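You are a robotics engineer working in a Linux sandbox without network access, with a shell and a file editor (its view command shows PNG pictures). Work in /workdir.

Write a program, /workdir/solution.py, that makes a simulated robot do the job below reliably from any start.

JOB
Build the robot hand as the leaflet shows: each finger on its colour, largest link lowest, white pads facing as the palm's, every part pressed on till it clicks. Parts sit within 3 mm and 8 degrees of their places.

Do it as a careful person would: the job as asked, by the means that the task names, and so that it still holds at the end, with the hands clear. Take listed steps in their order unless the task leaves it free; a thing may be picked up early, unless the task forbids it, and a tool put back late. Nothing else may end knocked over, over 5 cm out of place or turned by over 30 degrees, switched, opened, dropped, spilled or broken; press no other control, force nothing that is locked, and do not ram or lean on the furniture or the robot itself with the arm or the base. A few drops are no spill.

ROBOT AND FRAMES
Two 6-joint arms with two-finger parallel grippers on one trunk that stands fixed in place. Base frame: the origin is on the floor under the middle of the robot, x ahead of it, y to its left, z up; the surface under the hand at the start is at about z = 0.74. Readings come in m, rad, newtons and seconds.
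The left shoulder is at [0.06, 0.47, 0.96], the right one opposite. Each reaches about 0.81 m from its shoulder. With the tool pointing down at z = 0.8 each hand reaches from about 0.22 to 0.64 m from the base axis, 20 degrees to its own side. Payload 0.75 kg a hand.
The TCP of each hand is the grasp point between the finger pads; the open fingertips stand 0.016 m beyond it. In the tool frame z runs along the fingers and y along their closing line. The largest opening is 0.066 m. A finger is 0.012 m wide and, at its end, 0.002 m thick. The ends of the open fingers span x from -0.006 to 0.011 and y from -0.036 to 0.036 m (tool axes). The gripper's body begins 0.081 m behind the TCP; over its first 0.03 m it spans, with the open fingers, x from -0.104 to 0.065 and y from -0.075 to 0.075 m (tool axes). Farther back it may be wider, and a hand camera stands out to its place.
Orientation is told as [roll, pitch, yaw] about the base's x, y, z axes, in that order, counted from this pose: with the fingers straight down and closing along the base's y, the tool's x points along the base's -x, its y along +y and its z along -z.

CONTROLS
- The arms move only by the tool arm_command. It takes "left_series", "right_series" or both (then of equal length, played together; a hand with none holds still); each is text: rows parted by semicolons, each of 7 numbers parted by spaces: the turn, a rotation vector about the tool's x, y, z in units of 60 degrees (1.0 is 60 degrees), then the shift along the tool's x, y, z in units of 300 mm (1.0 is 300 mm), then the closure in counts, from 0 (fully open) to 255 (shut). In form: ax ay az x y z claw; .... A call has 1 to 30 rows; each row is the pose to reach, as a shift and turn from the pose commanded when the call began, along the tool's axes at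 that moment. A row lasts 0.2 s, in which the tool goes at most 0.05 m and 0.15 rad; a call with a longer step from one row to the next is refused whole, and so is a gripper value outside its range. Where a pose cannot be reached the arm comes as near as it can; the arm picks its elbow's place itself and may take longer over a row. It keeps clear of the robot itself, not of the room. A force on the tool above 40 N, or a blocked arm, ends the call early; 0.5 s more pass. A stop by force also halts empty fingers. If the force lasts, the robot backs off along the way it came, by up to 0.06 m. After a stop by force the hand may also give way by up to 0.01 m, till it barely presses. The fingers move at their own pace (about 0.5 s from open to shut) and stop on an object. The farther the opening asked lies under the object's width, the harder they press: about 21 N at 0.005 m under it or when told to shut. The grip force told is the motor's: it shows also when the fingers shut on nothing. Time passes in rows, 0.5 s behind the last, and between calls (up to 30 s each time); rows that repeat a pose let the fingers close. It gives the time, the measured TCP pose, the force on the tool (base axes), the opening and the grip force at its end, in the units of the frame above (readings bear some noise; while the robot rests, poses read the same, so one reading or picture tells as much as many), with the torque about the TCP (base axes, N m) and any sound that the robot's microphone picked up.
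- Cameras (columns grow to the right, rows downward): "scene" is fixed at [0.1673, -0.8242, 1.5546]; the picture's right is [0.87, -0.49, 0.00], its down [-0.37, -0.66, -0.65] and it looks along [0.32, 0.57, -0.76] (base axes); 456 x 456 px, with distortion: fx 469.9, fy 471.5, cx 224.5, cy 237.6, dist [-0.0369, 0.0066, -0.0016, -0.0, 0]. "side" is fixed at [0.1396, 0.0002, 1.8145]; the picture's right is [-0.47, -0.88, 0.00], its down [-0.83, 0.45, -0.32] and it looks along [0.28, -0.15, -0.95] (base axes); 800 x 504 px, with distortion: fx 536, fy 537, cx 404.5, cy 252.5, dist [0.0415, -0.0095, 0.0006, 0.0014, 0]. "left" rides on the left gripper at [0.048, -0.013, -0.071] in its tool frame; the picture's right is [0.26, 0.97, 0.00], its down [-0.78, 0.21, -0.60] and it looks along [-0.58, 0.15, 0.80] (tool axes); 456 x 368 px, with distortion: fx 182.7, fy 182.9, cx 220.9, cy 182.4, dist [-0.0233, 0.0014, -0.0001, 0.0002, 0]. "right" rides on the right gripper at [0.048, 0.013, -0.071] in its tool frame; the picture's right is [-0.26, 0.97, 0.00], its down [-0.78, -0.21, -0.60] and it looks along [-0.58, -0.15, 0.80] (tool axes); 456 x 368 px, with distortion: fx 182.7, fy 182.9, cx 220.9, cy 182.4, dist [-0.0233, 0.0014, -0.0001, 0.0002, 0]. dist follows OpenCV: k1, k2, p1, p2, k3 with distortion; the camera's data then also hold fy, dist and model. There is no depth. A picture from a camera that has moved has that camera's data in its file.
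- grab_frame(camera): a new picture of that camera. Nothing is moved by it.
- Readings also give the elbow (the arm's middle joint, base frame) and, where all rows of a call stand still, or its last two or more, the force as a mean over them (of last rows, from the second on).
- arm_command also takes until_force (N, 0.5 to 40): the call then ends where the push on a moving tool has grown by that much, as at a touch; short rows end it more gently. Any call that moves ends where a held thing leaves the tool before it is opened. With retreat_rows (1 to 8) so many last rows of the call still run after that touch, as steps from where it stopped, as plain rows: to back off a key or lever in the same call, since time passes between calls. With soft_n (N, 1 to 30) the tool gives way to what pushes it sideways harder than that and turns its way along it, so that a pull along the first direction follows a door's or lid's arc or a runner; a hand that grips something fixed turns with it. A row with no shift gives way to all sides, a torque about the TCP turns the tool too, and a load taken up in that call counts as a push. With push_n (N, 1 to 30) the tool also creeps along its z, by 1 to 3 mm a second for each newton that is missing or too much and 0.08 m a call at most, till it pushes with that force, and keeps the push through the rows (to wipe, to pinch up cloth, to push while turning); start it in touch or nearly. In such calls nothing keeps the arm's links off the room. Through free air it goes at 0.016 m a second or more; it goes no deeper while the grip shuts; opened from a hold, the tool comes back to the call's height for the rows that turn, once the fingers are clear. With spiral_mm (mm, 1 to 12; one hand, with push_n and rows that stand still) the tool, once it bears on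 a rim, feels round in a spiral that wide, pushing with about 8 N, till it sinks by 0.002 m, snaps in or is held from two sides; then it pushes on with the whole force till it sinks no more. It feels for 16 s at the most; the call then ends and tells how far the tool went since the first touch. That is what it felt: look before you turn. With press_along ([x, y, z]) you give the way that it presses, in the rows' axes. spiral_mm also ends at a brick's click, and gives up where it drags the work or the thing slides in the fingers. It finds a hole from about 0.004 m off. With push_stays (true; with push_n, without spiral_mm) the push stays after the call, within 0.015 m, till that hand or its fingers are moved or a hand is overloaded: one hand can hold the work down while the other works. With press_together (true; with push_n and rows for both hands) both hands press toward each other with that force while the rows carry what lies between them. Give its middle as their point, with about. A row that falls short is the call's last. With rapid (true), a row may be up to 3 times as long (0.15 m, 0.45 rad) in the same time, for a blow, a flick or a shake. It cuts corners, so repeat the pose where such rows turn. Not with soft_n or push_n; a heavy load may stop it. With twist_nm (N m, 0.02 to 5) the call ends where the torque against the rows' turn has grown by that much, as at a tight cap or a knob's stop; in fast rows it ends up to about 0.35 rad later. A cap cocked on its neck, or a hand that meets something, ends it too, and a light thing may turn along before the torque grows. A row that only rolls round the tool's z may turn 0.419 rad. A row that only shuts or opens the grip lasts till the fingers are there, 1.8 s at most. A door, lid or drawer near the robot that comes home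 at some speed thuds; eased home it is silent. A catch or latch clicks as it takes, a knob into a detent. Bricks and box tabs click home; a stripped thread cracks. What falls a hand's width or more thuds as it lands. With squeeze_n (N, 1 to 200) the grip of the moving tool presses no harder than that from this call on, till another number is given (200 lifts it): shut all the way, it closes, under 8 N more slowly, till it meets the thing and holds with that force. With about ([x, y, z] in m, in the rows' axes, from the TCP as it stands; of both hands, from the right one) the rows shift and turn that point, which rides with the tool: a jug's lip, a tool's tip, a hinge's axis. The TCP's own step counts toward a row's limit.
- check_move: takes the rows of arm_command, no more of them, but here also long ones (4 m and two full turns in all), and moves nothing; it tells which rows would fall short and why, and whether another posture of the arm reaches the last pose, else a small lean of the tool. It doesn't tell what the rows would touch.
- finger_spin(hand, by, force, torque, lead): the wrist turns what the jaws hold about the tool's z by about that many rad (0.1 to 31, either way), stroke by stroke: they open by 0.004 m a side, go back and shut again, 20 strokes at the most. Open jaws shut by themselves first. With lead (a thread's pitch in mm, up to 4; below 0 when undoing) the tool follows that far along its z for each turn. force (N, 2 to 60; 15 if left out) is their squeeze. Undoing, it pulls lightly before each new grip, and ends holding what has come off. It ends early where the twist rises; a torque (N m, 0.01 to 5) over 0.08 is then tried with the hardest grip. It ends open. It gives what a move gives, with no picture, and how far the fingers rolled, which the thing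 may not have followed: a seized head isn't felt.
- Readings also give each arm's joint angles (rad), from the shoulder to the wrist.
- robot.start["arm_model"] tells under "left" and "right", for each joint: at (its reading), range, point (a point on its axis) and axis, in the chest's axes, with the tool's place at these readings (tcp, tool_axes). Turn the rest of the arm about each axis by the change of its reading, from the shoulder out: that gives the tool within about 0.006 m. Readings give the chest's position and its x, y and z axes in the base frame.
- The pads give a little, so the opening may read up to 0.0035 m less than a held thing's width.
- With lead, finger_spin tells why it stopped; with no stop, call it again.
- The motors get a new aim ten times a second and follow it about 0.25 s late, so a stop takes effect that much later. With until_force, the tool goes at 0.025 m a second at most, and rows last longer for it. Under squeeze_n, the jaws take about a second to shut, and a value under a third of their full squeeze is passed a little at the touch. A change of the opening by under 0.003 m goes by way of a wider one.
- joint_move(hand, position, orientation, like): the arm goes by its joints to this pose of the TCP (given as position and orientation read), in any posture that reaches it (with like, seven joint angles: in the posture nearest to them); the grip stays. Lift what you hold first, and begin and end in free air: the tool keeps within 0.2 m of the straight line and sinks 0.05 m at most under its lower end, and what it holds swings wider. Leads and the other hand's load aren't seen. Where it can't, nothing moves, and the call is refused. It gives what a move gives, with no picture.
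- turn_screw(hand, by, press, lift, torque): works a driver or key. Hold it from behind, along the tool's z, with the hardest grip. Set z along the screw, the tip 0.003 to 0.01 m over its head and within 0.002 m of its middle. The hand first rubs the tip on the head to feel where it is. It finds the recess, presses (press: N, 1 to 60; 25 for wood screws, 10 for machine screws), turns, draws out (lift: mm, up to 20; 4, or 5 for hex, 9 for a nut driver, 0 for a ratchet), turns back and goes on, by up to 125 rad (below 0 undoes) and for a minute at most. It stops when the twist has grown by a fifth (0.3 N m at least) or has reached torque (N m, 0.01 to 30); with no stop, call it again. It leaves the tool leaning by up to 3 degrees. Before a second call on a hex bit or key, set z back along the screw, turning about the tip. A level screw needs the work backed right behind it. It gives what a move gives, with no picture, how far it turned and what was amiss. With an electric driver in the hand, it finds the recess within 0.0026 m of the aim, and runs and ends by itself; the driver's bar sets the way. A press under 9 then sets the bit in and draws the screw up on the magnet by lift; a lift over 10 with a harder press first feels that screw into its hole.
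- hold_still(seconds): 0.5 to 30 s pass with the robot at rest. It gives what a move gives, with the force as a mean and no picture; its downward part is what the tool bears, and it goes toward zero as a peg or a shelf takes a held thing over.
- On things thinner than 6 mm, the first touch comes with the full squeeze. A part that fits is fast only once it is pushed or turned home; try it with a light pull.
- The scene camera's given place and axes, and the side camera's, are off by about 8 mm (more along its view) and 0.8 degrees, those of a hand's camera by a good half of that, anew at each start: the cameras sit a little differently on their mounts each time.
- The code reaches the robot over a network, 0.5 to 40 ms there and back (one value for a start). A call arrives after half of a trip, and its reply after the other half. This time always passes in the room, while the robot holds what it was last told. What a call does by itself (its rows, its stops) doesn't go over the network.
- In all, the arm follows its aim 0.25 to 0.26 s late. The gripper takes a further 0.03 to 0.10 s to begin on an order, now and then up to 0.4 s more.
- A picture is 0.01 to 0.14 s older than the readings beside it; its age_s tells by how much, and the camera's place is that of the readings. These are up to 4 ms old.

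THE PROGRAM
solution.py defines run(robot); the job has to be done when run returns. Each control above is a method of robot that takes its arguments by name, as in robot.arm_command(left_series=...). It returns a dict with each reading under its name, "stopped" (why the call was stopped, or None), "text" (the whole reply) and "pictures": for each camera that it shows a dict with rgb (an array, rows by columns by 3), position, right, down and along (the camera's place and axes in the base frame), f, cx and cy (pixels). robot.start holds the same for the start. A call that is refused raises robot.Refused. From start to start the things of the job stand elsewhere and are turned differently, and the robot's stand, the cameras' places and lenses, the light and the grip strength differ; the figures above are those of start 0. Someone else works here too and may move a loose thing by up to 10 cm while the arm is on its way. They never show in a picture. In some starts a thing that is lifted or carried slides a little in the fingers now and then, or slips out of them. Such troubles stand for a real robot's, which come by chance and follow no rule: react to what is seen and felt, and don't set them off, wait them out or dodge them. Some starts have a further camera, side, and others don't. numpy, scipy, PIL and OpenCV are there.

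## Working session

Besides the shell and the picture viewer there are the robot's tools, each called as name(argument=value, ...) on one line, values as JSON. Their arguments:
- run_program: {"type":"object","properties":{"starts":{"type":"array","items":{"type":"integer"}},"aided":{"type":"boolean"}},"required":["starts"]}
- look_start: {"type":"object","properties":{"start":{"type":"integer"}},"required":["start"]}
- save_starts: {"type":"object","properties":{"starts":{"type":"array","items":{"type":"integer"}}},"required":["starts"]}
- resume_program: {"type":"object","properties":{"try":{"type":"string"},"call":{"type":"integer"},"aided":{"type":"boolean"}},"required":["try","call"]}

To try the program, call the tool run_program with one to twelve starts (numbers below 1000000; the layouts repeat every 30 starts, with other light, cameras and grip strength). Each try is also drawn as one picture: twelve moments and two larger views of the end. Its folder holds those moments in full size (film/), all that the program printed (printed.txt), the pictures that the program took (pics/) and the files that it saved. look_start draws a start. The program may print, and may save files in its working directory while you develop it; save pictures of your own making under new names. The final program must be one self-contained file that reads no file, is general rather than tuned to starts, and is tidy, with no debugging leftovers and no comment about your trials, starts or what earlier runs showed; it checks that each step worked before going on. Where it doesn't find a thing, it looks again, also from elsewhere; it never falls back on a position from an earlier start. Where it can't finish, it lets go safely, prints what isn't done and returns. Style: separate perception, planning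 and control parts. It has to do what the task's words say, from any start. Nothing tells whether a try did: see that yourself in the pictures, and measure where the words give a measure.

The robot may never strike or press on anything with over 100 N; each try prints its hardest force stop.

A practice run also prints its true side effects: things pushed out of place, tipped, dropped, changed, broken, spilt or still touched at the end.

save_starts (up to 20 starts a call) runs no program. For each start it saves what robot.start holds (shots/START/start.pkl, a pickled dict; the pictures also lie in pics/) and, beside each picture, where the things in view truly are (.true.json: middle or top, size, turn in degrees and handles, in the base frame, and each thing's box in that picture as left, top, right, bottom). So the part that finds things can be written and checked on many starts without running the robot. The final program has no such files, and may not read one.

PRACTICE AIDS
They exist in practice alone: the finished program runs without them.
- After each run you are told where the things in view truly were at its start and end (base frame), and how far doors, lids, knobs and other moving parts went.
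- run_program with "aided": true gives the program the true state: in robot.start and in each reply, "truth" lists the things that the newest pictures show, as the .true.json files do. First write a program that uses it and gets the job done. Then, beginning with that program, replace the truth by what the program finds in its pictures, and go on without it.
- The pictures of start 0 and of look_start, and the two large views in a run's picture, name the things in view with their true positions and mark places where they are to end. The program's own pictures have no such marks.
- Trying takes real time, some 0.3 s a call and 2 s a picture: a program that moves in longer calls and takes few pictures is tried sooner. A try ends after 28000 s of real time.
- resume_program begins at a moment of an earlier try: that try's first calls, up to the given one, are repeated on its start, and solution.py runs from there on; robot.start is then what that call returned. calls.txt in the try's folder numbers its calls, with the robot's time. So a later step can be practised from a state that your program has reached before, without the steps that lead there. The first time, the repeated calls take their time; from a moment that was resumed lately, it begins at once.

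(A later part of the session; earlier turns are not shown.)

View /tmp/s574.png

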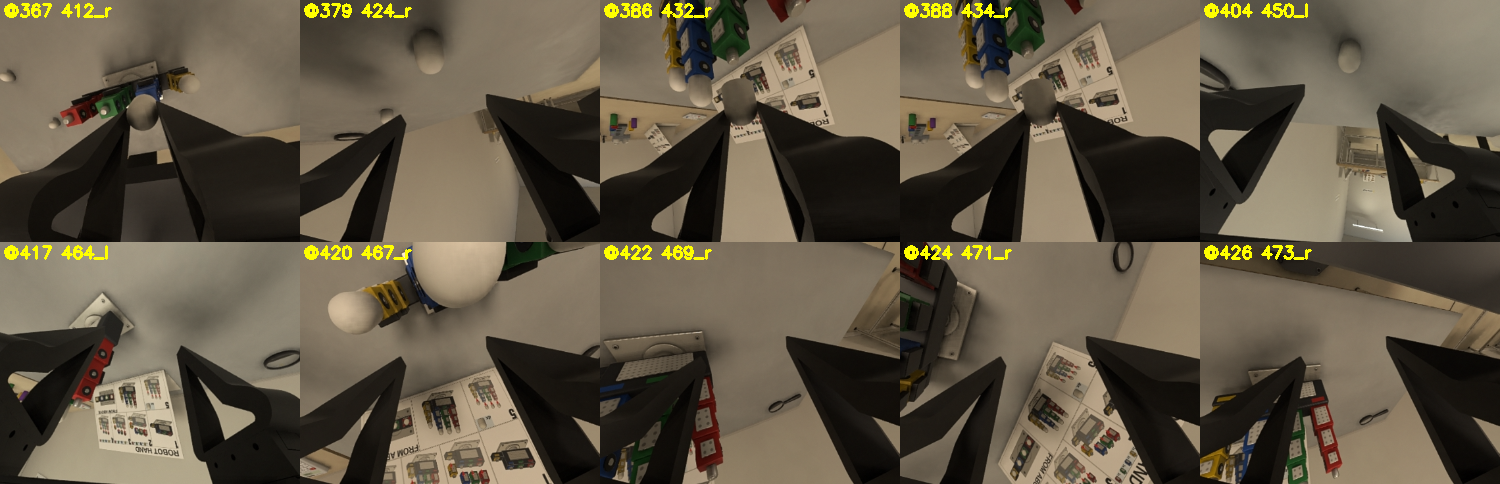

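View /tmp/rec57x.png

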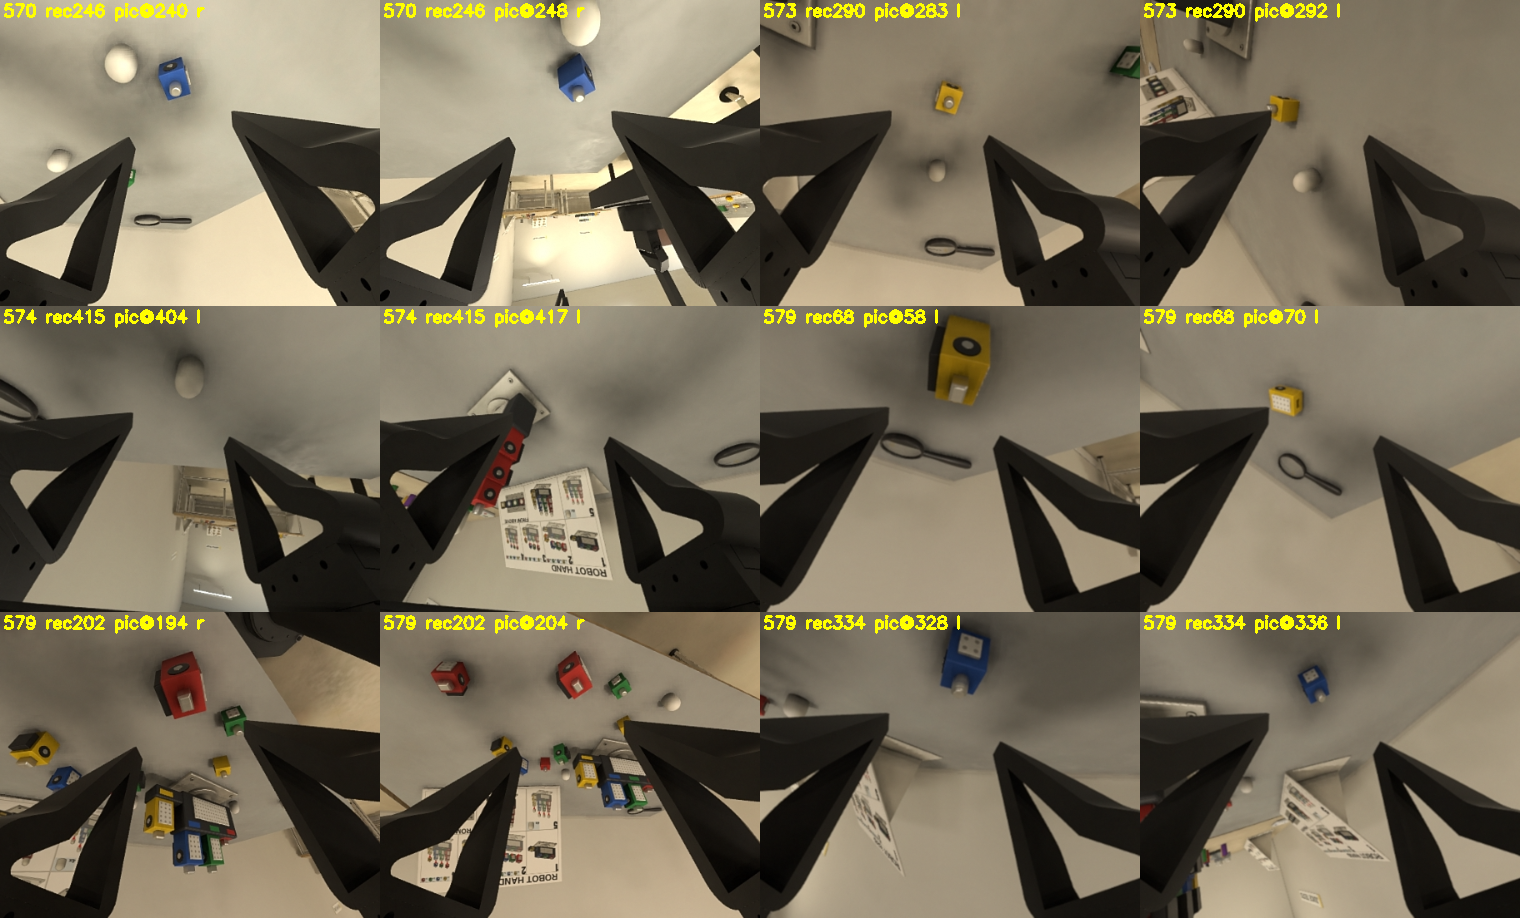

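```bash
cd /workdir && md5sum solution.py backup/final_f.py runs/050_start580/solution.py; python lint.py; grep -nE "^(import|from) " solution.py; grep -nE "\bopen\(|pickle|truth|\bnote|workdir|print\(|sleep" solution.py; sed -n 1,14p solution.py
```

```text
e48fecad7460d567a24d613092a0c334  solution.py
e48fecad7460d567a24d613092a0c334  backup/final_f.py
e48fecad7460d567a24d613092a0c334  runs/050_start580/solution.py
used once: ['run', 'NOTHING', '__str__']
undefined: set()
attributes never read: set()
long lines: []
6:import collections
7:import contextlib
8:import dataclasses
9:import functools
10:import itertools
11:from dataclasses import dataclass, field
13:import cv2
14:import numpy as np
15:from scipy.optimize import least_squares
16:from scipy.spatial import ConvexHull, KDTree
17:from scipy.spatial.transform import Rotation
2295:        print("The hand is built.")
2297:        print(f"Not done: {impasse}. Parts that are not on the hand: {', '.join(job.undone()) or 'none'}.")
"""Builds the robot hand of the leaflet: knuckles, long links, short links and fingertips, pressed onto the palm.

The file has these parts: geometry, models, perception, planning, control and the job itself.
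Poses are 4 x 4 matrices in the base frame, in metres and radians; only the model drawings are in millimetres.
"""
import collections
import contextlib
import dataclasses
import functools
import itertools
from dataclasses import dataclass, field

import cv2
import numpy as np
```

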